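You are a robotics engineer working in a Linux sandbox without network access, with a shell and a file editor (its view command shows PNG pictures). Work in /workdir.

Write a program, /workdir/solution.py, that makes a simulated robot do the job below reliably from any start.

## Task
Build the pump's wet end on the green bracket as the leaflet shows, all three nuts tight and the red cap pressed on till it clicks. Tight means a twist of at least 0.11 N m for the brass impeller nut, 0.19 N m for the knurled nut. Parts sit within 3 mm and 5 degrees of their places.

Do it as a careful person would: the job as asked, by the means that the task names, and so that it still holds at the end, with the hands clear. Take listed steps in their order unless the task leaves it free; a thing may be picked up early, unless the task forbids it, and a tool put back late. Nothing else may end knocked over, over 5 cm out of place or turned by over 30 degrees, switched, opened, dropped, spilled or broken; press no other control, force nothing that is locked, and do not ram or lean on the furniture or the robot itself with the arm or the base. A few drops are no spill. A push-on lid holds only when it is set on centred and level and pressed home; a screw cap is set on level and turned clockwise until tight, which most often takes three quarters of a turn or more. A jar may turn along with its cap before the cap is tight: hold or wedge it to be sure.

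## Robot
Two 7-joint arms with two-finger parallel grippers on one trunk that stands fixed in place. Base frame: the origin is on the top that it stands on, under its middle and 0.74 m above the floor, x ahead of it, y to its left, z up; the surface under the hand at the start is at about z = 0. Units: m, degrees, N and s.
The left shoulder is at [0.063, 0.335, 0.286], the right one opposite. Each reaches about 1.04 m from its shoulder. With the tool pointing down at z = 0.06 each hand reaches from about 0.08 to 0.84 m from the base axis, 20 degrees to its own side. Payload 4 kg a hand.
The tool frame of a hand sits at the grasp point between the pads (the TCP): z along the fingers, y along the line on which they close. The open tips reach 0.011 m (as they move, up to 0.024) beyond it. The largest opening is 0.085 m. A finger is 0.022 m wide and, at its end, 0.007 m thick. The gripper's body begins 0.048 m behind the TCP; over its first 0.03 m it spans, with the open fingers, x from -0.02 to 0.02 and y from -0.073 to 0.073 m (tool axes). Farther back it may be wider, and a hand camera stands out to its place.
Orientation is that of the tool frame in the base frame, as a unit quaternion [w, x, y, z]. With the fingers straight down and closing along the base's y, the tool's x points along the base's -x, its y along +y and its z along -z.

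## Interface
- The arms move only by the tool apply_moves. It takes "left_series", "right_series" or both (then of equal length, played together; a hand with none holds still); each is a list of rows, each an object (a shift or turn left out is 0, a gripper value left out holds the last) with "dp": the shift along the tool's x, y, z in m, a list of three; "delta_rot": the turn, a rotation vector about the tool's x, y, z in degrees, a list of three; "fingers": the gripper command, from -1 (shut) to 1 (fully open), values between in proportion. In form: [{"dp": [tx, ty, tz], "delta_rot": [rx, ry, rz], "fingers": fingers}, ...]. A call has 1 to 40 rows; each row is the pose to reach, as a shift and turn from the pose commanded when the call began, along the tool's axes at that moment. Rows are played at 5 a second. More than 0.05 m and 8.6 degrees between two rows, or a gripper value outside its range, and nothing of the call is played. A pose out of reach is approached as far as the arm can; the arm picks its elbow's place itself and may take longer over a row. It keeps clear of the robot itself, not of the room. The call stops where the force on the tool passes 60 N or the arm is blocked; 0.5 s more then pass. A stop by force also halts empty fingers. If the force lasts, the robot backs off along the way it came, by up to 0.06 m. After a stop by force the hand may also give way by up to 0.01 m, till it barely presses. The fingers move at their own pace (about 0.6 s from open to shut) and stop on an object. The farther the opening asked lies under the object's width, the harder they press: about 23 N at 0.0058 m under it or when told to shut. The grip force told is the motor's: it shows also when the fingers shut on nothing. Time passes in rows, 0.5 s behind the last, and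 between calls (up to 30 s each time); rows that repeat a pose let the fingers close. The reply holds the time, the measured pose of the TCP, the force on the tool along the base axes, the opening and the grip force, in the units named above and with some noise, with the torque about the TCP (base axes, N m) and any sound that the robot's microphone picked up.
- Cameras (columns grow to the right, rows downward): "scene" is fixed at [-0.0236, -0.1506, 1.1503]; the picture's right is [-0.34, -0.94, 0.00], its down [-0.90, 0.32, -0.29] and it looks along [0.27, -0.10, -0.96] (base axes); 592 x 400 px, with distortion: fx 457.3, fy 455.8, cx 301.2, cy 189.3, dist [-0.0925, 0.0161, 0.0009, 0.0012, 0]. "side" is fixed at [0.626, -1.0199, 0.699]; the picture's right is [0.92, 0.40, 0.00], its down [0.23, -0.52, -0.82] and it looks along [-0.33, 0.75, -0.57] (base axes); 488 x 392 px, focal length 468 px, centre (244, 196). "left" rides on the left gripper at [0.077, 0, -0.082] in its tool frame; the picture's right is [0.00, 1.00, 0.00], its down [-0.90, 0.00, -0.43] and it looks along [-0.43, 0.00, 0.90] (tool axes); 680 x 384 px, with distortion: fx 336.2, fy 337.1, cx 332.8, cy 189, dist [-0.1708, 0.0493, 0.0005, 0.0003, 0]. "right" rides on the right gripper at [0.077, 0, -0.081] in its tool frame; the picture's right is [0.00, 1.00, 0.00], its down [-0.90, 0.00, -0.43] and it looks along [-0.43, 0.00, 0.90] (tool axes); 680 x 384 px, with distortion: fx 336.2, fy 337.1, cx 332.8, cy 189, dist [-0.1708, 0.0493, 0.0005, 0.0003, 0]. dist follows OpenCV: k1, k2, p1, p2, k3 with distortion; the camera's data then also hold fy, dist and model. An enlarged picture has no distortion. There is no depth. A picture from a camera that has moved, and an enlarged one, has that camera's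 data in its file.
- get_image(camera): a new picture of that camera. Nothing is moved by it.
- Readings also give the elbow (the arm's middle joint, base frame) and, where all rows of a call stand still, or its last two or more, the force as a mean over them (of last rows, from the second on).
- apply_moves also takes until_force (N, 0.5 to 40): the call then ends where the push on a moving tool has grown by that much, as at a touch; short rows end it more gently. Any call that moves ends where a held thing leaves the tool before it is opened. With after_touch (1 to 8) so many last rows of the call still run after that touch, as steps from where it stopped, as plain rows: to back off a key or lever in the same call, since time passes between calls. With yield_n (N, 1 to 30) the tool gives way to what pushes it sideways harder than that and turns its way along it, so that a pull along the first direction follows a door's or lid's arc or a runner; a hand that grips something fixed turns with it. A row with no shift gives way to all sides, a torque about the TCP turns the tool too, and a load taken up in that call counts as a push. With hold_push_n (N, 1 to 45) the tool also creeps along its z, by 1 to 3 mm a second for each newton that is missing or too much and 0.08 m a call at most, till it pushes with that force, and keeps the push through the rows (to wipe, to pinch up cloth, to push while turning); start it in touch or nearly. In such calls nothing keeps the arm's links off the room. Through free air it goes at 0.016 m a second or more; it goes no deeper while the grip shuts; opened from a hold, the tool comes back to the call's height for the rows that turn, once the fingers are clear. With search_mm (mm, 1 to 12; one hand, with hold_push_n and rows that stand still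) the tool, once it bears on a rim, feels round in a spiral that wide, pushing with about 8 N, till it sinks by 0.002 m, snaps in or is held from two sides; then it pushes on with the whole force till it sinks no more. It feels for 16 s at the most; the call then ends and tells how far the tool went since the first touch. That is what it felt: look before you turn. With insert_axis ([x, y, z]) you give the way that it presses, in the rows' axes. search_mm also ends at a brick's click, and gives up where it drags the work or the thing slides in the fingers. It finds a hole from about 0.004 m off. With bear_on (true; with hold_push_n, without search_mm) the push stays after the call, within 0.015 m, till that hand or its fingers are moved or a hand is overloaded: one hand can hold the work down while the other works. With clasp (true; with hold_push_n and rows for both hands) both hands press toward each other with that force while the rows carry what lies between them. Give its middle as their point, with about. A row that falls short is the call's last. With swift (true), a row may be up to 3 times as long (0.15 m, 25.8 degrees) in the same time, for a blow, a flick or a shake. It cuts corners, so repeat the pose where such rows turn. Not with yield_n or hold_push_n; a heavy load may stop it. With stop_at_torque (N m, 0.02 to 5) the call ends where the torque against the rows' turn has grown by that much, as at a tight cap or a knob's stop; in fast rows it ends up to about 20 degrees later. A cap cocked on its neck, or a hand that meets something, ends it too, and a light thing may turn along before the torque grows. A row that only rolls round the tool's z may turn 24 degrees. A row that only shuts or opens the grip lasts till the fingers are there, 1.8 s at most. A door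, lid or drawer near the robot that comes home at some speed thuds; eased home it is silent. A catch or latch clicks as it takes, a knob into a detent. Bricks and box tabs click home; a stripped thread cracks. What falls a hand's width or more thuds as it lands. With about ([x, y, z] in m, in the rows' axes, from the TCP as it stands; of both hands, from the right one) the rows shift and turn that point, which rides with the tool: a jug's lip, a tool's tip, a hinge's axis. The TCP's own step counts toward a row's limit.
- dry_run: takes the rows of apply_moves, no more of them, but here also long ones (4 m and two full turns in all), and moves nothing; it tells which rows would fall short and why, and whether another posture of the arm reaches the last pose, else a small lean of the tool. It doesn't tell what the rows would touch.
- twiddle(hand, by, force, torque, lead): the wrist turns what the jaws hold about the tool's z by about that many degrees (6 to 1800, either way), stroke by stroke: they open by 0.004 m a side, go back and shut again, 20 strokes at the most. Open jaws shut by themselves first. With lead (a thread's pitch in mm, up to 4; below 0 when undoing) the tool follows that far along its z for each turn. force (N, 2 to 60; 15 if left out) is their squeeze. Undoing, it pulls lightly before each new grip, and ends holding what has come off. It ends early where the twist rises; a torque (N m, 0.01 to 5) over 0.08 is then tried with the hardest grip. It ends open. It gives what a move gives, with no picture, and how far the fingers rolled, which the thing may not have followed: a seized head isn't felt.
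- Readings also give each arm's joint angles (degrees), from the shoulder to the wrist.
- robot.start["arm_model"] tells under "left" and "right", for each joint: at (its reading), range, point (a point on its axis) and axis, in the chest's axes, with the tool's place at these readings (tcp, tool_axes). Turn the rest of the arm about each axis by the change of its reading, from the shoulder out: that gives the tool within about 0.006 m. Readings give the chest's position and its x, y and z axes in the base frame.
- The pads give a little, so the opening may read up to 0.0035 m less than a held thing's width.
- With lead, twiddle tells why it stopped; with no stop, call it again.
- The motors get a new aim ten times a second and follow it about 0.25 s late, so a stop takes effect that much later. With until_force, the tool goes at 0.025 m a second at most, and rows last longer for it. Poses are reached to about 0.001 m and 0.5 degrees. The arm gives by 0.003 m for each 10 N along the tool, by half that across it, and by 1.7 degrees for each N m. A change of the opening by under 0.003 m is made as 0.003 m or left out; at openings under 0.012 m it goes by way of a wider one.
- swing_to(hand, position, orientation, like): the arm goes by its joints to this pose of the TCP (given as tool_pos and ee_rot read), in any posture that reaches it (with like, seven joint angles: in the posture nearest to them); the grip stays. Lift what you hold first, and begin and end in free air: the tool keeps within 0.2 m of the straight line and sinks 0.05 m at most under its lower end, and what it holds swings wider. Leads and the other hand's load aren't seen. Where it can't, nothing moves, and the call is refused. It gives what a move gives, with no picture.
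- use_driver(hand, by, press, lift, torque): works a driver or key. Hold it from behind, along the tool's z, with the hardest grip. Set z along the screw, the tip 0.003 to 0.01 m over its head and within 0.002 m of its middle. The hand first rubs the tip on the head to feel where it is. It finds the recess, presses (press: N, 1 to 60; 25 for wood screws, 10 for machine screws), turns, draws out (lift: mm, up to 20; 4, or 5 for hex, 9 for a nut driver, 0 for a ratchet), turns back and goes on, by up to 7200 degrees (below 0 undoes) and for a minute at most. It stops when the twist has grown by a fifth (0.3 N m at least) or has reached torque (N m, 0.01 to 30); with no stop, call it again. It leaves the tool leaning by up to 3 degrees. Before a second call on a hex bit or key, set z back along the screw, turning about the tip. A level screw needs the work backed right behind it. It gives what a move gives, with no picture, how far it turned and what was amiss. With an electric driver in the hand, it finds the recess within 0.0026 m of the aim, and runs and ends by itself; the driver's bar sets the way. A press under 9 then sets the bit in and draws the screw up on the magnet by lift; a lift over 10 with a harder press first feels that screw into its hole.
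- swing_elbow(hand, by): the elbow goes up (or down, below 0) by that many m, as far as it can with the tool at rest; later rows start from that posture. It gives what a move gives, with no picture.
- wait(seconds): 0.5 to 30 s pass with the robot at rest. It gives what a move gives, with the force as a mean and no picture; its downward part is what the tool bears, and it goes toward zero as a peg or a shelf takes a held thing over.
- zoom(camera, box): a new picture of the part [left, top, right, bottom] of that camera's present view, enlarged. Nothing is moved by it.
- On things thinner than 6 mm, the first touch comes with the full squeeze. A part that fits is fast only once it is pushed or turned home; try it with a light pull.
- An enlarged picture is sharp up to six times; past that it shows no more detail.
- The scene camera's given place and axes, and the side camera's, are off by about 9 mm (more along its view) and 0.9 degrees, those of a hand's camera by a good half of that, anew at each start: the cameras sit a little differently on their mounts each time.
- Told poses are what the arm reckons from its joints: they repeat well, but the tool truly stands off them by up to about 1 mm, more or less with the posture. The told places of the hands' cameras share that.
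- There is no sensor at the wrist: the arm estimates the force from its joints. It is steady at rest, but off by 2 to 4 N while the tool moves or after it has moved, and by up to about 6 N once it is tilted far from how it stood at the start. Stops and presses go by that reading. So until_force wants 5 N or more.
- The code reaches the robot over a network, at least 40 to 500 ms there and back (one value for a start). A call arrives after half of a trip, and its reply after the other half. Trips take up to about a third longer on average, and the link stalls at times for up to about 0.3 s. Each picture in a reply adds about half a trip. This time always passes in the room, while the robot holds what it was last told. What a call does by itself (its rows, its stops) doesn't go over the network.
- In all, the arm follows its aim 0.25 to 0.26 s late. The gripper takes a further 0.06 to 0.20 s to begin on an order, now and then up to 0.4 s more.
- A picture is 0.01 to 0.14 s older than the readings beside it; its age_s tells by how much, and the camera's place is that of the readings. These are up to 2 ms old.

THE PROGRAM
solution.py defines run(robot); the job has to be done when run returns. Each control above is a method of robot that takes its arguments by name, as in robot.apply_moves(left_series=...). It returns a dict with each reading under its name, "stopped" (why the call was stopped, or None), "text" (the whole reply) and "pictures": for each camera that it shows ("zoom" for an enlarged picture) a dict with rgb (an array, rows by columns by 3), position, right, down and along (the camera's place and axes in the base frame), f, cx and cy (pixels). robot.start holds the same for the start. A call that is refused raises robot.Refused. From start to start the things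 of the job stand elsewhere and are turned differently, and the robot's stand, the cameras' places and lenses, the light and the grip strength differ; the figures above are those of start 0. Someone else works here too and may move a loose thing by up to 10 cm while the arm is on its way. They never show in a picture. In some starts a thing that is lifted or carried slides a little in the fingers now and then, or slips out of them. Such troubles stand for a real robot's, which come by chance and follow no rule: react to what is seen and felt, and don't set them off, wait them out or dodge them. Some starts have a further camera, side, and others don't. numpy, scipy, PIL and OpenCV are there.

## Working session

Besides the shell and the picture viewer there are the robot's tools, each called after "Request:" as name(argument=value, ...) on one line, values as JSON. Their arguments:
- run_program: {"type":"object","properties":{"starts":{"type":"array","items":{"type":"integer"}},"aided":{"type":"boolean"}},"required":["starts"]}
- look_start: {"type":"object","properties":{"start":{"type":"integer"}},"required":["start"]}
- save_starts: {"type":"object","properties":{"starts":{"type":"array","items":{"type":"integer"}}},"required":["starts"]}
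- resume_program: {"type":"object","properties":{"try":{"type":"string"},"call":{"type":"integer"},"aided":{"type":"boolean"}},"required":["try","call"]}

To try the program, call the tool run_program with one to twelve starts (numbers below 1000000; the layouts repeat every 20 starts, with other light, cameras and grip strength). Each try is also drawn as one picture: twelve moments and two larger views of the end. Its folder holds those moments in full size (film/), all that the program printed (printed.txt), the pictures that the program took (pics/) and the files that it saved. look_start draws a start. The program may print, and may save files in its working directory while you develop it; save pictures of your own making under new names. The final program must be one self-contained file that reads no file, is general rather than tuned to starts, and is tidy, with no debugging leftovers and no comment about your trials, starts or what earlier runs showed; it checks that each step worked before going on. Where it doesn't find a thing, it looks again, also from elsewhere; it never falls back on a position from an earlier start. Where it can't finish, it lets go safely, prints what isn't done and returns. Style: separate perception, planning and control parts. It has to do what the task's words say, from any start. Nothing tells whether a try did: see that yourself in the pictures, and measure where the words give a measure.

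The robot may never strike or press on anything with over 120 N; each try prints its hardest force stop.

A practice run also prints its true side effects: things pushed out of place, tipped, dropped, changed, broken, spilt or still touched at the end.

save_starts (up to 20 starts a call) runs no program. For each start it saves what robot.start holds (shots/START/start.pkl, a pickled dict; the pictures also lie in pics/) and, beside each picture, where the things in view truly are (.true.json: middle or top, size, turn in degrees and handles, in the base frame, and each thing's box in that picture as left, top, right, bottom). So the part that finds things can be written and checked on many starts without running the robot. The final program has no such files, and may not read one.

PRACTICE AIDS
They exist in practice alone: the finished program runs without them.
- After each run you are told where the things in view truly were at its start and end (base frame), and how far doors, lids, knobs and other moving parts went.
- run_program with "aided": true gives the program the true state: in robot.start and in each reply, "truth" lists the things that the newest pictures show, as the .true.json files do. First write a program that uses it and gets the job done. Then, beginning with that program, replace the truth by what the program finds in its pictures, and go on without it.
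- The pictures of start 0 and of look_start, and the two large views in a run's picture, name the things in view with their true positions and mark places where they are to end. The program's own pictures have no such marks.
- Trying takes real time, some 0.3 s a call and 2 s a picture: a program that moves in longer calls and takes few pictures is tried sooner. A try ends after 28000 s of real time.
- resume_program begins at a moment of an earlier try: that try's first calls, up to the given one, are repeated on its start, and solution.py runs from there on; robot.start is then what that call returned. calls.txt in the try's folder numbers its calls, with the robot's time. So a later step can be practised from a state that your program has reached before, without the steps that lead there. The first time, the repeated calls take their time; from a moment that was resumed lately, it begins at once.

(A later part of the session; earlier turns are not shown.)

```bash
cd /workdir && cat src/e_*.py
```

```text
# ======================================================================================
# Planning: reach, clearance, routes, grasps and lookouts
# ======================================================================================

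HOVER = 0.055          # how far over its grasp a hand stops to look
LEAN_UNDER = -35       # how far a hand can lean at the bench with its camera under it
LEANS_OVER = (46, 35)  # and with its camera over it, as far as there is room
TOIL_OF_ONE_TURN = 125  # of standing up a part that lies on its side, in the units of a grasp's cost
HOME_HEIGHT = 0.42
PARKING_HEIGHT = 0.5
ARM_SPACING = 0.19     # the least distance between the middle lines of the two arms


class Arm:
    """An arm's reach, reckoned with its elbow straight up."""

    def __init__(self, start, side):
        model = start["arm_model"][side]
        chest = Pose(start["chest position"], nearest_rotation(np.transpose(start["chest axes"])))
        joints = chest.out(model["point"])
        self.shoulder = np.r_[joints[0, :2], joints[1, 2]]
        self.upper, self.fore = length(joints[3] - joints[1]), length(joints[5] - joints[3])
        self.wrist_to_tcp = length(chest.out(model["tcp"]) - joints[5])
        self.sense, self.limits = np.sign(model["axis"][0][2]), np.array(model["range"])
        self.wall_gap = lambda point: np.inf
        self.neighbour = np.full((1, 3), 9.0)  # points along the other arm
        self.parking = None

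    def posture(self, tool):
        """The seven joint angles for a pose of the tool, or None if it is too far away."""
        down = tool.R[:, 2]
        span = tool.p - down * self.wrist_to_tcp - self.shoulder
        a, b, d = self.upper, self.fore, length(span)
        if not abs(a - b) < d < a + b:
            return None
        azimuth = heading(span)
        elbow = 180 - np.degrees(np.arccos((a * a + b * b - d * d) / (2 * a * b)))
        shoulder = np.degrees(np.arccos(span[2] / d) - np.arccos((a * a + d * d - b * b) / (2 * a * d)))
        hinge = direction(azimuth + 90)
        forearm = turn(hinge * (shoulder + elbow)) @ UP
        twist = np.degrees(np.arctan2(down @ hinge, down @ np.cross(hinge, forearm)))
        wrist_hinge = turn(forearm * twist) @ hinge
        roll = np.degrees(np.arctan2(wrist_hinge @ tool.R[:, 0], -wrist_hinge @ tool.R[:, 1]))
        bend = np.degrees(np.arccos(np.clip(forearm @ down, -1, 1)))
        return np.array([self.sense * azimuth, shoulder, 0, elbow, -self.sense * twist, bend, self.sense * roll])

    def elbow(self, angles):
        return self.shoulder + self.upper * turn(direction(self.sense * angles[0] + 90) * angles[1])[:, 2]

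    def skeleton(self, elbow, tool):
        """Points along the arm and in its camera."""
        joints = np.array([self.shoulder, elbow, *tool.out([[0, 0, -self.wrist_to_tcp], [0, 0, 0], [0.07, 0, -0.14]])])
        share = np.array([0, 0.25, 0.5, 0.75])[:, None, None]
        return np.vstack([(joints[:3] + share * (joints[1:4] - joints[:3])).reshape(-1, 3), joints[3:]])

    def slack(self, tool, elbow_room=0.15):
        """By about how many degrees the arm stays inside a comfortable range, off the wall and off the other arm."""
        angles = self.posture(tool)
        if angles is None:
            return -90.0
        low, high = self.limits[:, 0] + [5, 5, 0, 20, 85, 125, 15], self.limits[:, 1] - [5, 5, 0, 3, 85, 5, 15]
        elbow = self.elbow(angles)
        room = min(self.wall_gap(elbow) - elbow_room, cdist(self.skeleton(elbow, tool), self.neighbour).min() - ARM_SPACING)
        return float(min(np.minimum(angles - low, high - angles).min(), np.degrees(room / self.upper)))

    def polar(self, tool):
        """A pose as radius and azimuth from the shoulder, height, yaw from that azimuth (0 to 360), and lean."""
        span = tool.p - self.shoulder
        lean = np.degrees(np.arcsin(-tool.R[:, 2] @ direction(tool.yaw)))
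        return np.array([length(span[:2]), heading(span), tool.p[2], (tool.yaw - heading(span)) % 360, lean])

    def from_polar(self, radius, azimuth, height, yaw, lean):
        return Pose.tool(self.shoulder * [1, 1, 0] + direction(azimuth) * radius + UP * height, azimuth + yaw, lean)


@lru_cache(maxsize=None)
def hand_points(opening_mm):
    """Points that fill the fingers, the gripper's body, the camera and the wrist, in the tool frame."""
    boxes = finger_boxes(opening_mm * MM)
    return np.vstack([box_points(*box, 6 * MM) for box in boxes[:2]] + [box_points(*box, 14 * MM) for box in boxes[2:]]
                     + [box_points(*box, 25 * MM) for box in HAND_BOXES])


class Room:
    """What stands on the bench."""

    def __init__(self, arms):
        self.bracket, self.leaflet = None, None
        self.cartons = {sign: CARTON_CORNER[0] for sign in (1, -1)}  # how far to each side of the leaflet there are none
        self.loose = []
        self.built = []
        self.upset = set()  # the kinds of which a part may have fallen over
        self.misses = []    # the grasps that came to nothing
        self.robot = [*ROBOT_STAND, *((*arm.shoulder[:2], 0.06, 0.36) for arm in arms)]
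        for arm in arms:
            arm.wall_gap = self.wall_gap

    def wall_gap(self, points):
        return LEAFLET_SIZE[1] / 2 - self.leaflet.into(points)[..., 1] if self.leaflet else np.inf

    def known(self, kind=None):
        """The loose parts, of one kind or of any, about which there is no doubt."""
        return [thing for thing in self.loose if thing.is_sure and kind in (None, thing.kind.part)]

    def misses_at(self, thing):
        return [miss for miss in self.misses if length(miss.thing.pose.p - thing.pose.p) < 0.015]

    def unbuilt(self, kind):
        return sum(step.kind is kind for step in STEPS) - sum(thing.kind is kind for thing in self.built)

    def possible(self):
        """The kinds that can still be on the bench, in all the ways that they may lie there."""
        return [kind for kind in PARTS + TIPPED if self.unbuilt(kind.part) and (kind in PARTS or kind.part in self.upset)]

    def pillars(self, without=None):
        """The obstacles that count as upright cylinders, as rows of x, y, radius and top."""
        rows = list(self.robot)
        for thing in [Thing(BRACKET, self.bracket)] + self.built + self.loose:
            if thing is not without:
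                rows += [(*thing.pose.out([x, y, 0])[:2], r, thing.pose.p[2] + top) for x, y, r, top in thing.kind.pillars]
        return np.array(rows)

    def gaps(self, points, pillars):
        """For each point, the distance to the furniture and to these pillars."""
        x, y, radius, top = np.transpose(pillars)
        beside = np.hypot(points[:, :1] - x, points[:, 1:2] - y) - radius
        to_pillars = np.maximum(beside, points[:, 2:] - top).min(1, initial=0.15)
        to_plate = (np.abs(self.bracket.into(points)) - PLATE_SIZE * [0.5, 0.5, 1]).max(1)
        x, y, z = self.leaflet.into(points).T
        _, back, height = LEAFLET_RISE
        over_face = (z * back - (y - LEAFLET_FOOT[1]) * height) / length(LEAFLET_RISE)
        to_leaflet = np.max([np.abs(x) - LEAFLET_SIZE[0] / 2, LEAFLET_FOOT[1] - y, over_face, z - height], axis=0) - 5 * MM
        along_wall = np.minimum(self.cartons[1] - x, self.cartons[-1] + x)
        to_cartons = np.max([along_wall, CARTON_CORNER[1] - y, z - CARTON_CORNER[2]], axis=0)
        return np.min([to_pillars, to_plate, to_leaflet, to_cartons, self.wall_gap(points)], axis=0)

    def clearance(self, points, without=None):
        """The least distance from these points to anything on the bench."""
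        pillars = self.pillars(without)
        near = np.linalg.norm(pillars[:, :2] - points.mean(0)[:2], axis=1) - pillars[:, 2] < 0.35
        return float(self.gaps(points, pillars[near]).min())

    def free_cells(self, margin=0.0):
        """Places all over the bench, up to a margin from its edges, where a part can stand."""
        cells = self.leaflet.out(box_points((margin - 0.64, margin - 0.7, 0), (0.64 - margin, 0.06, 0), 0.04)[::2])
        return cells[self.gaps(cells + UP * 0.005, self.robot) > 0.005]

    def in_sight(self, eye, cells):
        """Which cells neither the furniture nor the robot's own stand hides from an eye."""
        rays = cells[:, None] + (eye - cells)[:, None] * np.linspace(0.04, 0.7, 10)[:, None]
        return (self.gaps(rays.reshape(-1, 3), self.robot).reshape(len(cells), -1) > 0).all(1)


def between(start, goal, share):
    return Pose(start.p + (goal.p - start.p) * share, start.R @ turn(rotvec_of(start.R.T @ goal.R) * share))


def straight(start, goal, step=0.04, angle=7.0):
    """Poses along the straight way from start to goal, no farther apart than a step and an angle."""
    count = int(max(length(goal.p - start.p) / step, length(rotvec_of(start.R.T @ goal.R)) / angle)) + 1
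    return [between(start, goal, i / count) for i in range(1, count + 1)]


def sweep(arm, corners):
    """Poses through corners given in the arm's polar terms."""
    poses = []
    for a, b in zip(corners, corners[1:]):
        dr, azimuth, dz, yaw, lean = b - a
        way = length([dr, np.radians(azimuth) * max(a[0], b[0]), dz])
        count = int(max(way / 0.04, np.hypot(azimuth + yaw, lean) / 7, abs(azimuth) / 7, abs(yaw) / 9)) + 1
        poses += [arm.from_polar(*(a + (b - a) * i / count)) for i in range(1, count + 1) if not np.allclose(a, b)]
    return poses or [arm.from_polar(*corners[-1])]


def low_ways(first, last):
    """Ways, in polar terms, that keep to the height of their start as long as they can and rise only near their end."""
    for share, turned, extra in product((0.8, 0.65, 0.5, 0.35, 0.2, 0), (last, first), (0, 0.025)):
        foot = np.r_[(first + (last - first) * share)[:2], first[2], turned[3:]]
        yield [first, foot, *(np.r_[end[:2], last[2] + extra, end[3:]] for end in (foot, last)), last]


def high_ways(first, last):
    """Ways, in polar terms, that go up, across and down again, the lowest first."""
    ways = []
    for height in (0.12, 0.17, 0.22, 0.28, 0.36, 0.46):
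        for inner, outer in ((0.3, 0.62), (0.42, 0.5), (0.27, 0.3), (0.55, 0.6)):
            over = [np.r_[np.clip(end[0], inner, outer), end[1], max(height, end[2]), end[3:]] for end in (first, last)]
            middle = (over[0] + over[1]) / 2
            ways += [over, [over[0], np.r_[middle[:3], over[0][3:]], np.r_[middle[:3], over[1][3:]], over[1]]]
    raised = [end + [0, 0, 0.06, 0, 0] for end in (first, last)]
    return [[first, *raised[:min(count, 1)], *way, *raised[1:count], last] for count in (0, 1, 2) for way in ways]


def plan_route(arm, room, start, goal, body, loaded):
    """A way from start to goal on which the body (points in the tool frame) keeps clear, or None. Loads are carried low."""
    gap = lambda pose: room.clearance(pose.out(body))
    least_gap = min(0.025, gap(start) - 2 * MM, gap(goal) - 2 * MM)
    least_slack = min(0, arm.slack(start), arm.slack(goal)) - 1
    first, last = arm.polar(start), arm.polar(goal)
    ways = list(low_ways(first, last)) if loaded and first[2] + 0.03 < last[2] < 0.25 else []
    for corners in ways + [[first, last]] + high_ways(first, last):
        poses = sweep(arm, corners)[:-1] + [goal]
        if all(arm.slack(pose) >= least_slack for pose in poses) and all(gap(pose) >= least_gap for pose in poses):
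            return poses
    return None


def eye_pose(mount, point, yaw, lean, distance):
    """The tool's pose from which its camera sees a point at that distance, a little over the picture's middle."""
    camera = Pose.tool([0, 0, 0], yaw, lean) @ mount
    return Pose.tool(point - camera.out([0, -0.1 * distance, distance]), yaw, lean)


def plan_eyes(arm, room, mount, point, yaw, lean, distance):
    """Clear poses in reach that see the point about as asked (yaw counts from the arm's azimuth), best first."""
    azimuth = heading(point - arm.shoulder)
    changes = sorted(product((0, -20, 20, -45, 45, -90, 90), (0, -10, 10, -20, 20, -35, 35), (0, -0.04, 0.05)),
                     key=lambda change: abs(change[0]) / 2 + abs(change[1]) + abs(change[2]) * 300)
    for by_yaw, by_lean, by_distance in changes:
        pose = eye_pose(mount, point, azimuth + yaw + by_yaw, lean + by_lean, distance + by_distance)
        if arm.slack(pose) > 3 and room.clearance(pose.out(hand_points(85))) > 0.03:
            yield pose


def plan_home(arm, room, yaw=180.0):
    """A pose high over the free bench, where the arm has room to change its posture."""
    toward = heading(room.bracket.p - arm.shoulder)
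    poses = [arm.from_polar(radius, toward + by, HOME_HEIGHT, np.clip(yaw, 30, 330), 0)
             for by, radius in product((0, -10, 10, -20, 20, -35, 35), (0.38, 0.42, 0.32))]
    return max(poses, key=lambda pose: min(room.clearance(pose.out(hand_points(85))), 0.1) + min(arm.slack(pose), 0))


def plan_parking(arm, room, other_arm):
    """The place to wait, far from the work and the other arm, to which the arm can swing straight from its home."""
    best, best_gap = plan_home(arm, room), 0.0
    home = arm.polar(best)
    for azimuth in range(-120, 121, 10):
        way = sweep(arm, [home, np.array([0.3, azimuth, PARKING_HEIGHT, 180, 0])])
        gap = length((way[-1].p - room.bracket.p)[:2]) + length((way[-1].p - other_arm.shoulder)[:2])
        if gap > best_gap and all(arm.slack(pose, 0.08) > 0 and room.clearance(pose.out(hand_points(85))) > 0.06 for pose in way):
            best, best_gap = way[-1], gap
    return best


def plan_lookout(hands, room, cells, worth, height):
    """The hand and the pose from which the most worth of the bench's cells is in sight; the first hand is preferred."""
    choices = []
    for hand, radius, azimuth, yaw, lean in product(hands, (0.32, 0.42, 0.52, 0.6), range(-105, 106, 15), (145, 180, 215), (0, 18)):
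        pose = hand.arm.from_polar(radius, azimuth, height, yaw, lean)
        if hand.arm.slack(pose) > 3:
            camera = pose @ hand.mount
            pixels = hand.lens.pixels(camera.into(cells))
            seen = hand.lens.holds(pixels, 25) & (pixels[:, 1] < 0.66 * hand.lens.size[1])
            seen &= np.linalg.norm(cells[:, :2] - camera.p[:2], axis=1) < 0.85 * camera.p[2]
            choices.append((worth * seen * (1 if hand is hands[0] else 0.6), hand, pose))
    best, best_worth = (None, None), 0.0
    for gain, hand, pose in sorted(choices, key=lambda choice: -choice[0].sum()):
        if gain.sum() > best_worth and room.clearance(pose.out(hand_points(85))) > 0.05:
            total = gain[gain > 0][room.in_sight((pose @ hand.mount).p, cells[gain > 0])].sum()
            if total > best_worth:
                best, best_worth = (hand, pose), total
    return best


@dataclass(frozen=True, eq=False)
class Grasp:
    thing: Thing
    side: str
    yaw: float
    lean: float
    cost: float = 0.0
    suits: bool = True  # whether the part can be fitted as it is held

    @property
    def opening(self):
        return self.thing.kind.grip_width + 12 * MM

    @property
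    def pose(self):
        """The pads' lowest corner ends at the part's grip level, and the part's middle lies between them."""
        kind, tool = self.thing.kind, Pose.tool([0, 0, 0], self.yaw, self.lean)
        low_side = -1 if self.lean > 0 else 1
        if not self.lean:
            inward = FINGER_WIDTH / 2
        else:
            inward = 20 * MM if abs(self.lean) == kind.lean else 9 * MM * np.tan(np.radians(45 - abs(self.lean)))
        corner = self.thing.pose.p - direction(self.yaw) * low_side * inward + UP * kind.grip_level
        return tool.shifted(corner - tool.out([low_side * FINGER_WIDTH / 2, 0, tip_reach(kind.grip_width)]))

    @property
    def hover(self):
        return self.pose.shifted(UP * HOVER)

    def likeness(self, other):
        """What it adds to this grasp's cost that the other one has failed."""
        if other.side != self.side or length(other.thing.pose.p - self.thing.pose.p) > 0.015:
            return 0
        return 3 + 7 * (other.lean == self.lean) + 15 * (abs(wrap(other.yaw - self.yaw)) < 40)

    def adjusted(self, thing):
        """The same grasp on the part as it has now been seen."""
        squared = thing.kind.flats or thing.kind.lies
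        return replace(self, thing=thing, yaw=self.yaw + squared * wrap(thing.pose.yaw - self.yaw, 60))


def suits_fitting(arm, room, kind, lean):
    """Whether an arm can fit a part that it holds with this lean."""
    if kind is not kind.part or abs(lean) != kind.lean:
        return False
    if not lean:
        return True
    seated = Thing(kind, room.bracket @ next(step.seat for step in STEPS if step.kind is kind))
    poses = [Grasp(seated, "", room.bracket.yaw + yaw, lean).pose for yaw in (90, 270)]
    return any(min(arm.slack(pose), arm.slack(pose.shifted(UP * 0.12))) > 6 for pose in poses)


def plan_righting(part):
    """For a part with this pose in the tool frame: the leans at which to set it down, best first, each with a price.

    It is stood upright, or nearly so, if the hand can lean that far; else it is laid on its side, or at worst on its head.
    """
    upright, choices = np.degrees(np.arctan2(part.R[0, 2], -part.R[2, 2])), []
    for (tilt, price), most in product(((0, 0), (90, 70), (-90, 70), (180, 140)), LEANS_OVER):
        wanted = wrap(upright + tilt)
        lean = float(np.clip(wanted, LEAN_UNDER, most))
        choices.append((price + 2 * abs(wanted - lean), lean))
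    return sorted(set(choices))[:3]


def plan_grasps(arms, room, thing, most_toil=np.inf):
    """The ways to take a part. They cost the toil that is left before it can be fitted, and any lack of room."""
    kind, misses = thing.kind, room.misses_at(thing)
    yaws = thing.pose.yaw + np.arange(0, 360, 180 if kind.lies else 60 if kind.flats else 15)
    leans = (0, 12, -12, 20, -20, 30, -30) if kind is kind.part else (0, -12, -20, -28, LEAN_UNDER, 20, *LEANS_OVER)
    for (side, arm), lean in product(arms.items(), leans):
        suits = suits_fitting(arm, room, kind, lean)
        for grasp in (Grasp(thing, side, yaw, lean, suits=suits) for yaw in yaws):
            toil = 0 if suits else 60 + abs(lean) / 2 + 2 * plan_righting(grasp.pose.inverse() @ thing.pose @ kind.attitude)[0][0]
            slack = min(arm.slack(grasp.pose), arm.slack(grasp.hover)) if toil <= most_toil else -1
            if slack < 0:
                continue
            body = hand_points(round(grasp.opening / MM))
            gap = min(room.clearance(grasp.pose.shifted(UP * rise).out(body), thing) for rise in (0, HOVER))
            if gap > 0:
                doubt = sum(10 + grasp.likeness(miss) for miss in misses)
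                strain = 2 * max(0, 8 - slack) + 500 * MM / (gap + 4 * MM) + 0.06 * abs(arm.polar(grasp.pose)[3] - 180)
                yield replace(grasp, cost=toil + doubt + strain)


def plan_set_downs(arms, side, room, held, body, lean):
    """Poses of the tool at this lean that set the held part down where it can well be taken again, best first."""
    arm, height = arms[side], -Pose.tool([0, 0, 0], 0, lean).out(body)[:, 2].min()
    cells = room.free_cells(0.1)
    free = room.gaps(cells + UP * 3 * MM, room.pillars()) - held.kind.radius
    costs = 1 / np.clip(free, 0.01, 0.08) + 25 * np.linalg.norm(cells - room.bracket.p, axis=1)
    for i in np.argsort(costs):
        span = (cells[i] - arm.shoulder)[:2]
        for yaw in sorted(range(45, 316, 15), key=lambda yaw: abs(yaw - 180)) if free[i] > 0.025 and 0.3 < length(span) < 0.66 else ():
            tool = Pose.tool([0, 0, 0], heading(span) + yaw, lean)
            pose = tool.shifted(cells[i] - tool.out(held.pose.p)).at_height(height)
            if min(arm.slack(pose), arm.slack(pose.shifted(UP * HOVER))) > 5 and room.clearance(pose.out(body)) > 0.018:
                thing = at_rest(held.kind, pose @ held.pose)
                toil = 0 if thing.kind in PARTS else TOIL_OF_ONE_TURN * (1 if thing.kind.lies else 2.2)
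                if any(grasp.cost < toil + 45 for grasp in plan_grasps(arms, room, thing, toil)):
                    yield pose
                elif thing.kind.lies:
                    continue
                break


def at_rest(kind, pose):
    """What becomes of a part that is let go in this pose, just over the bench."""
    rest = min([kind] + [other for other in TIPPED if other.part is kind], key=lambda other: abs(other.attitude.tilt - pose.tilt))
    return Thing(rest, Pose.upright(pose.out(UP * rest.waist) * [1, 1, 0], pose.yaw if rest is kind else heading(pose.R[:, 2])))


def tool_over(held, seat, yaw):
    """The tool's pose, at about that yaw, that holds a part upright on a seat and turned to fit it."""
    tool = Pose.tool([0, 0, 0], yaw)
    part = tool @ held.pose
    if part.tilt > 1.5 and held.kind not in NUTS:
        hinge = np.cross(part.R[:, 2], UP)
        tool = Pose(R=turn(hinge / length(hinge) * part.tilt)) @ tool
    if held.kind in (IMPELLER, COVER):
        tool = Pose(R=turn(UP * wrap(seat.yaw - (tool @ held.pose).yaw, held.kind.period))) @ tool
    return tool.shifted(seat.p - (tool @ held.pose).p)


def plan_fitting_yaw(arm, held, seat, bracket):
    """The tool's yaw for fitting a part, clear of the studs and with the wrist near its middle.

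    An upright hand closes across the line of the studs; one that leans has to lean square to that line.
    """
    middle = 260 if held.kind in NUTS else 180

    def cost(yaw):
        pose = tool_over(held, seat.at_height(0.15), yaw)
        across = 0 if held.kind in (COVER, CAP, *NUTS) else abs(wrap(pose.yaw - bracket.yaw, 180))
        slack = min(arm.slack(pose), arm.slack(tool_over(held, seat, yaw)))
        return max(across, 10) + 0.25 * abs(arm.polar(pose)[3] - middle) + 20 * max(0, 8 - slack)
    return min(bracket.yaw + (np.array([90, 270]) if held.kind.lean else np.arange(0, 360, 10)), key=cost)
```

```bash
cd /workdir && cat src/h_*.py
```

```text
# ======================================================================================
# Control: fetching the parts
# ======================================================================================

class Picker:
    """Takes parts from the bench."""

    def __init__(self, crew, scout):
        self.crew, self.scout, self.room = crew, scout, crew.room

    def fetch(self, kind):
        """Returns a hand that holds a part of this kind as it is to be fitted; till then, it is set down and taken anew."""
        if self.scout.missing(kind) > 0:
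            self.search(kind)
        things = self.likely(kind) or [thing for thing in self.room.loose if thing.kind.part is kind]
        for _ in range(4):
            if self.pick_up(things).suits:
                return self.crew.active
            things = [self.set_down(self.crew.active)]
        raise Trouble("it cannot be taken as it has to be fitted")

    def likely(self, kind):
        """The parts of a kind that are worth a try."""
        return self.room.known(kind) or [thing for thing in self.room.loose if thing.kind.part is kind and not thing.doubted]

    def search(self, kind):
        """Looks for a part round the working hand, and failing that, takes stock of the whole bench anew."""
        self.room.upset.add(kind)
        self.scout.survey([kind], self.crew.active.pose.p, 0.3, 3)
        if not self.likely(kind):
            self.crew.go_home(self.crew.active)
            self.room.loose.clear()
            self.scout.survey(PARTS, self.room.bracket.p, 0.34, 14)

    def forget(self, things):
        self.room.loose = [other for other in self.room.loose if all(length(other.pose.p - thing.pose.p) > 0.012 for thing in things)]

    def approach(self, things):
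        """Brings a hand over one of the things, for the best grasp that the robot can make; the working hand is preferred."""
        costs = {grasp: grasp.cost for thing in things for grasp in plan_grasps(self.crew.arms, self.room, thing)}
        for _ in range(min(len(costs), 50)):
            grasp = min(costs, key=lambda grasp: costs[grasp] + 12 * (self.crew.hands[grasp.side] is not self.crew.active))
            costs = {other: cost + other.likeness(grasp) for other, cost in costs.items() if other is not grasp}
            hand = self.crew.hands[grasp.side]
            self.scout.calibrate(hand)
            self.crew.engage(hand)
            hand.opening = grasp.opening
            if self.crew.try_to_go(hand, grasp.hover, [grasp.pose]):
                return hand, grasp
        self.forget(things)
        self.room.misses += [Grasp(thing, "", 0, 0) for thing in things] * 2
        raise Trouble("none is to be seen within reach")

    def spot(self, hand, grasp):
        """Looks what stands under the hovering hand. Returns the grasp, set right by what is seen."""
        thing, kind = grasp.thing, grasp.thing.kind
        seen = recognise(hand.look_at(thing, 10 * MM), [thing], 8 * MM, self.room.possible())
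        self.forget([thing])
        if seen:
            self.scout.enter(seen)
        if not seen or seen.kind is not kind or kind.lies and abs(wrap(seen.pose.yaw - thing.pose.yaw)) > 25:
            raise Trouble("it is no longer as it was")
        return grasp.adjusted(seen)

    def spot_closely(self, hand, grasp):
        """Looks once more at an upright part that the fingers have come near to."""
        thing = grasp.thing
        if thing.kind in PARTS:
            seen = fit_standing([hand.look_at(thing)], thing.kind, thing.pose)
            if seen.score < 0.55 * min(thing.score, 0.7):
                self.forget([thing])
                raise Trouble("it is no longer as it was")
            thing.pose = seen.pose
        return grasp.adjusted(thing)

    def pick_up(self, things):
        hand, grasp = self.approach(things)
        try:
            grasp = self.take(hand, self.spot(hand, grasp))
        except Trouble:
            self.room.misses.append(grasp)
            raise
        self.room.misses = [miss for miss in self.room.misses if miss not in self.room.misses_at(grasp.thing)]
        on_the_work = length((grasp.pose.p - self.room.bracket.p)[:2]) < 0.07
        hand.move(grasp.pose.shifted(UP * max(HOVER, on_the_work * (SHAFT_TOP + 0.015 - grasp.thing.pose.p[2]))))
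        return grasp

    def take(self, hand, grasp):
        """Goes down from over a part and shuts the fingers on it."""
        thing, kind = grasp.thing, grasp.thing.kind
        self.scout.scan(hand, [hand.look()])
        if self.room.clearance(grasp.pose.out(hand.body), thing) < -MM:
            raise Trouble("something stands in the way")
        hand.settle(grasp.pose.shifted(UP * (kind.height - kind.grip_level + 0.006)), within=0.7 * MM)
        grasp = self.spot_closely(hand, grasp)
        if not hand.lower(grasp.pose, 8, grasp.pose.p[2] + MM):
            raise Trouble("the fingers met something")
        hand.move(hand.aim, rest=1)
        self.spot_closely(hand, grasp)
        hand.set_opening(0)
        self.forget([thing])
        if abs(hand.width - kind.grip_width) > 4 * MM:
            hand.set_opening(grasp.opening)
            raise Trouble("the fingers missed it")
        hand.held, hand.grip = Thing(kind.part, hand.pose.inverse() @ thing.pose @ kind.attitude), hand.width
        hand.held.pose.p[1] = 0
        return grasp

    def set_down(self, hand):
        """Leaves the held part in a free place, upright if the hand can lean that far."""
        leans = [lean for _, lean in plan_righting(hand.held.pose)]
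        if leans[0] > 25:
            self.crew.go_home(hand, 25)
        plan = partial(plan_set_downs, self.crew.arms, hand.side, self.room, hand.held, hand.body)
        goals = (goal for lean in leans for goal in islice(plan(lean), 25))
        goal = next((goal for goal in goals if self.crew.try_to_go(hand, goal.shifted(UP * 0.02), [goal])), None)
        if goal is None:
            raise Trouble("there is no free place to set it down")
        hand.lower(goal.shifted(-UP * 2 * MM), 6, goal.p[2] + 2 * MM, step=0.005)
        thing = at_rest(hand.held.kind, hand.load)
        hand.let_go()
        self.room.loose.append(thing)
        hand.move(hand.aim.shifted(UP * HOVER))
        return thing


# ======================================================================================
# Control: fitting the parts
# ======================================================================================

OVER_THE_WORK = 0.18        # the height of a hand that looks at the work
LOWEST_TURNING_TIPS = 0.128  # lower than this, fingers that turn a knurled nut would meet the cover's inlet


class Fitter:
    """Puts parts on the bracket and makes them fast."""

    def __init__(self, crew, scout):
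        self.crew, self.scout, self.room = crew, scout, crew.room
        self.offered = None  # the latest step whose part has been held over its seat

    def check_load(self, hand):
        """Looks how the part lies in the fingers."""
        seen = fit_held(hand.look_at(Thing(hand.held.kind, hand.load), 8 * MM), hand.held)
        if seen.score < (0.25 if seen.kind.faint else 0.35):
            raise Trouble("it does not lie in the fingers as it should")
        hand.held = seen
        if hand.load.tilt > (4 if seen.kind in NUTS else 9):
            raise Trouble("it lies askew in the fingers")

    def line_up(self, hand, step):
        """Holds the part just over its shaft or stud. Returns its seat, as measured from there, and the tool's yaw."""
        seat = hand.bracket @ step.seat
        yaw = plan_fitting_yaw(hand.arm, hand.held, seat, hand.bracket)
        self.crew.travel(hand, tool_over(hand.held, seat.at_height(step.entry + 0.015), yaw), rest=4)
        self.offered = step
        self.check_load(hand)
        view = hand.look(hand.bracket.out(box_points((-0.07, -0.05, 0), (0.07, 0.05, SHAFT_TOP))))
        view.cover(hand.load.out(step.kind.hull))
        seat = refit_bracket(view, self.scout.bracket_shape(hand.bracket), hand.bracket) @ step.seat
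        hand.settle(tool_over(hand.held, seat.at_height(step.entry + 0.004), yaw))
        return seat, yaw

    def put_on(self, hand, step):
        """Lowers the held part onto its shaft or stud and leaves it there."""
        for _ in range(3):
            seat, yaw = self.line_up(hand, step)
            way = self.start_nut if step.pitch else self.nest if step.kind in CASINGS else self.slide_on
            if way(hand, step, seat, yaw):
                return
            hand.move(hand.aim.shifted(UP * (step.entry + 0.015 - hand.load.p[2])))
        raise Trouble("it does not go down")

    def slide_on(self, hand, step, seat, yaw):
        """Lowers the part as far as the shaft lets the hand go, and lets it go there. Returns whether it went down."""
        goal = tool_over(hand.held, seat.shifted(-UP * 1.5 * MM), yaw)
        goal = goal.at_height(max(goal.p[2], SHAFT_TOP - PALM_BEHIND_TCP + 1.5 * MM))
        deep_enough = tool_over(hand.held, seat.at_height(step.entry - MM), yaw).p[2] if step.kind is CAP else goal.p[2] + 3.5 * MM
        if not hand.lower(goal, 10, deep_enough):
            hand.feel_about()
            if not hand.lower(hand.pose.at_height(goal.p[2]), 10, deep_enough):
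                return False
        hand.let_go()
        return True

    def nest(self, hand, step, seat, yaw):
        """Sets a casing over its spigot and lets it go there. Returns whether it went down."""
        seated = tool_over(hand.held, seat, yaw)
        over = seated.shifted(UP * 6 * MM)
        if not hand.lower(over, 10, over.p[2] + MM):
            return False
        hand.settle(over)
        deep_enough = seated.p[2] + 1.3 * MM
        if not hand.lower(seated.shifted(-UP * 2 * MM), 8, deep_enough, step=0.004):
            hand.feel_about()
            if hand.pose.p[2] > deep_enough:
                return False
        hand.let_go()
        return True

    def start_nut(self, hand, step, seat, yaw):
        """Presses the nut on its thread and gives it half a turn. Returns whether it went onto the thread."""
        deep_enough = tool_over(hand.held, seat.at_height(step.entry - 2.2 * MM), yaw).p[2]
        if not hand.lower(tool_over(hand.held, seat, yaw), 7, deep_enough, step=0.004):
            return False
        axis = Pose(hand.aim.out(hand.held.pose.p))
        hand.follow([axis.nudged([0, 0, 0, 0, 0, -by]) @ axis.inverse() @ hand.aim for by in range(8, 161, 8)], hold_push_n=5)
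        if hand.pose.p[2] > deep_enough:
            return False
        hand.let_go()
        return True

    def rise(self, hand):
        hand.move(hand.aim.at_height(max(OVER_THE_WORK, hand.aim.p[2] + 0.02)), rest=4)

    def go_over(self, hand, step, turned=0):
        """Brings the empty hand to where it looks down on a seat."""
        seat = hand.bracket @ step.seat
        nothing = Thing(step.kind, Pose.tool([0, 0, 0], 0).inverse())
        yaw = plan_fitting_yaw(hand.arm, nothing, seat, hand.bracket) + turned
        hand.opening = min(WIDEST, step.kind.grip_width + 12 * MM)
        self.crew.travel(hand, Pose.tool(seat.at_height(max(OVER_THE_WORK, seat.p[2] + 0.06)).p, yaw), rest=4)

    def look_for(self, hand, step):
        """The part on or over its seat, looked for from several sides; or None."""
        for turned in (0, -35, 35):
            self.go_over(hand, step, turned)
            seen = self.examine(hand, step)
            if seen:
                return seen
        return None

    def examine(self, hand, step):
        """The part as it is seen on or over its seat, or None."""
        seat = hand.bracket @ step.seat
        others = [thing for thing in self.room.built if length(thing.pose.p - seat.p) > MM or thing.kind is not step.kind]
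        view = hand.look_at(Thing(step.kind, seat), 0.012)
        seen = fit_seated(view, step.kind, seat, others)
        return seen if is_borne_out(view, seen, 0.16) else None

    def reach_for_nut(self, hand, step):
        """Sets the open fingers round a nut that is on its thread. Returns how far it stands over its seat."""
        hand.move(hand.aim, rest=2)
        nut = self.examine(hand, step)
        if nut is None:
            raise Trouble("it is not on its thread")
        seat = hand.bracket @ step.seat
        gap = nut.pose.p[2] - seat.p[2]
        yaw = hand.pose.yaw + (wrap(nut.pose.yaw - hand.pose.yaw, 60) if step.kind.flats else 0)
        goal = Grasp(Thing(step.kind, seat.at_height(nut.pose.p[2])), hand.side, yaw, 0).pose
        if step.kind is KNURLED_NUT:
            lowest = LOWEST_TURNING_TIPS + tip_reach(step.kind.grip_width) + np.clip(gap, 0, 2.5 * MM)
            goal = goal.at_height(max(goal.p[2], lowest))
        if hand.pose.p[2] > goal.p[2] + 4 * MM:
            hand.move(goal.at_height(hand.aim.p[2]))
            if not hand.lower(goal, 8, goal.p[2] + 2 * MM):
                raise Trouble("the fingers met something")
        hand.settle(goal, within=0.6 * MM)
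        return gap

    def run_down(self, hand, step):
        """Turns a nut of the cover down till it nearly bears; any farther, and alone, it would tip the cover."""
        for _ in range(6):
            by = 360 * (self.reach_for_nut(hand, step) - 0.6 * MM) / (step.pitch * MM)
            if by < 90 or hand.twiddle(min(by, 900), step.pitch, 1.15 * step.torque) or by <= 900:
                return
        raise Trouble("it does not run down")

    def tighten(self, hand, step):
        """Turns a nut till it twice withstands more twist than it has to."""
        for _ in range(7):
            by = 360 * self.reach_for_nut(hand, step) / (step.pitch * MM)
            if hand.twiddle(np.clip(by + 360, 360, 900), step.pitch, 1.15 * step.torque):
                if any(hand.twiddle(60, step.pitch, factor * step.torque) for factor in (1.7, 1.15)):
                    return
        raise Trouble("it does not get tight")

    def clamp_cover(self):
        """Tightens the cover's nuts. If one gets tight too high up, the other has tipped the cover and is eased off."""
        hand = self.crew.active
        for step, other in (COVER_NUTS[::-1], COVER_NUTS):
            self.go_over(hand, step)
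            self.tighten(hand, step)
            self.rise(hand)
            nut = self.examine(hand, step)
            if nut and nut.pose.p[2] > step.seat.p[2] + 2 * MM:
                self.go_over(hand, other)
                self.reach_for_nut(hand, other)
                hand.twiddle(-400, -other.pitch, 5 * other.torque)
                raise Trouble("the cover is not level")

    def press_home(self, hand, step):
        """Presses the cap down with the nearly shut fingers, till it clicks."""
        seat = hand.bracket @ step.seat
        over = Pose.tool(seat.at_height(step.entry + CAP.height + 0.006 + tip_reach(0)).p, hand.pose.yaw)
        hand.move(over)
        hand.set_opening(0.016)
        for _ in range(3):
            hand.feel(over.shifted(-UP * 0.036), 38, step=0.002)
            hand.follow(straight(hand.aim, over))
            if hand.link.has_heard("snap", "click"):
                hand.set_opening(WIDEST)
                return
        raise Trouble("it does not click")


# ======================================================================================
# Control: the job
# ======================================================================================

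ATTEMPTS = 20


def is_seated(seen, step):
    return bool(seen) and seen.pose.p[2] < step.seat.p[2] + 2.8 * MM


class Job:
    """Goes through the steps of the leaflet."""

    def __init__(self, robot):
        self.crew = Crew(robot)
        self.scout, self.room = Scout(self.crew), self.crew.room
        self.picker, self.fitter = Picker(self.crew, self.scout), Fitter(self.crew, self.scout)

    def persist(self, name, action):
        """Tries an action till it works, getting clear after each failure."""
        for _ in range(ATTEMPTS):
            try:
                return action()
            except Trouble as trouble:
                print(f"Trouble with the {name}: {trouble}.")
                self.get_clear()
        raise Trouble(f"the {name} could not be managed")

    def get_clear(self):
        """Lifts the working hand away from what it was at, and sets down what it holds."""
        hand = self.crew.active
        if hand:
            with suppress(Trouble):
                if not hand.held and hand.opening < 0.02:
                    hand.set_opening(0.03)
                hand.follow(straight(hand.aim, hand.aim.at_height(max(hand.aim.p[2] + 0.02, 0.2))))
                if hand.held:
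                    self.picker.set_down(hand)

    def prepare(self):
        self.scout.map_bench()
        self.persist("survey", lambda: self.scout.survey(PARTS, self.room.bracket.p, HOME_HEIGHT, 8))

    def do(self, step):
        self.persist(step.kind.name, partial(self.fit, step))
        if step is COVER_NUTS[-1]:
            self.persist("knurled nuts", self.fitter.clamp_cover)

    def fit(self, step):
        """Gets a part onto its seat, unless an earlier attempt has left it there, and makes it fast."""
        fitter = self.fitter
        if not (fitter.offered is step and self.scout.missing(step.kind) > 0 and self.is_in_place(step)):
            hand = self.picker.fetch(step.kind)
            self.crew.link.sounds = ""
            fitter.put_on(hand, step)
        hand = self.crew.active
        if step.kind is CAP:
            fitter.press_home(hand, step)
        elif step.kind is BRASS_NUT:
            fitter.tighten(hand, step)
        elif step.kind is KNURLED_NUT:
            fitter.run_down(hand, step)
        fitter.rise(hand)
        if step.kind is not KNURLED_NUT and not is_seated(fitter.examine(hand, step) or fitter.look_for(hand, step), step):
            raise Trouble("it is not to be seen on its seat")
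        self.room.built.append(Thing(step.kind, hand.bracket @ step.seat))

    def is_in_place(self, step):
        """Whether the part is found on its seat or ready to be driven there. One that has stuck counts as loose again."""
        seen = self.fitter.look_for(self.crew.active, step)
        if seen and not (step.pitch or step.kind is CAP or is_seated(seen, step)):
            self.room.loose.append(replace(seen, pose=Pose.upright(seen.pose.p, seen.pose.yaw)))
            return False
        return bool(seen)

    def stand_clear(self):
        self.get_clear()
        if self.crew.active:
            with suppress(Trouble):
                self.crew.go_home(self.crew.active)


def run(robot):
    job, left = Job(robot), list(STEPS)
    try:
        job.prepare()
        while left:
            job.do(left[0])
            left.pop(0)
    except Trouble as trouble:
        print(f"Stopping: {trouble}.")
    job.stand_clear()
    print("Not done: " + ", ".join(step.kind.name for step in left) + "." if left else "The wet end is built.")
```

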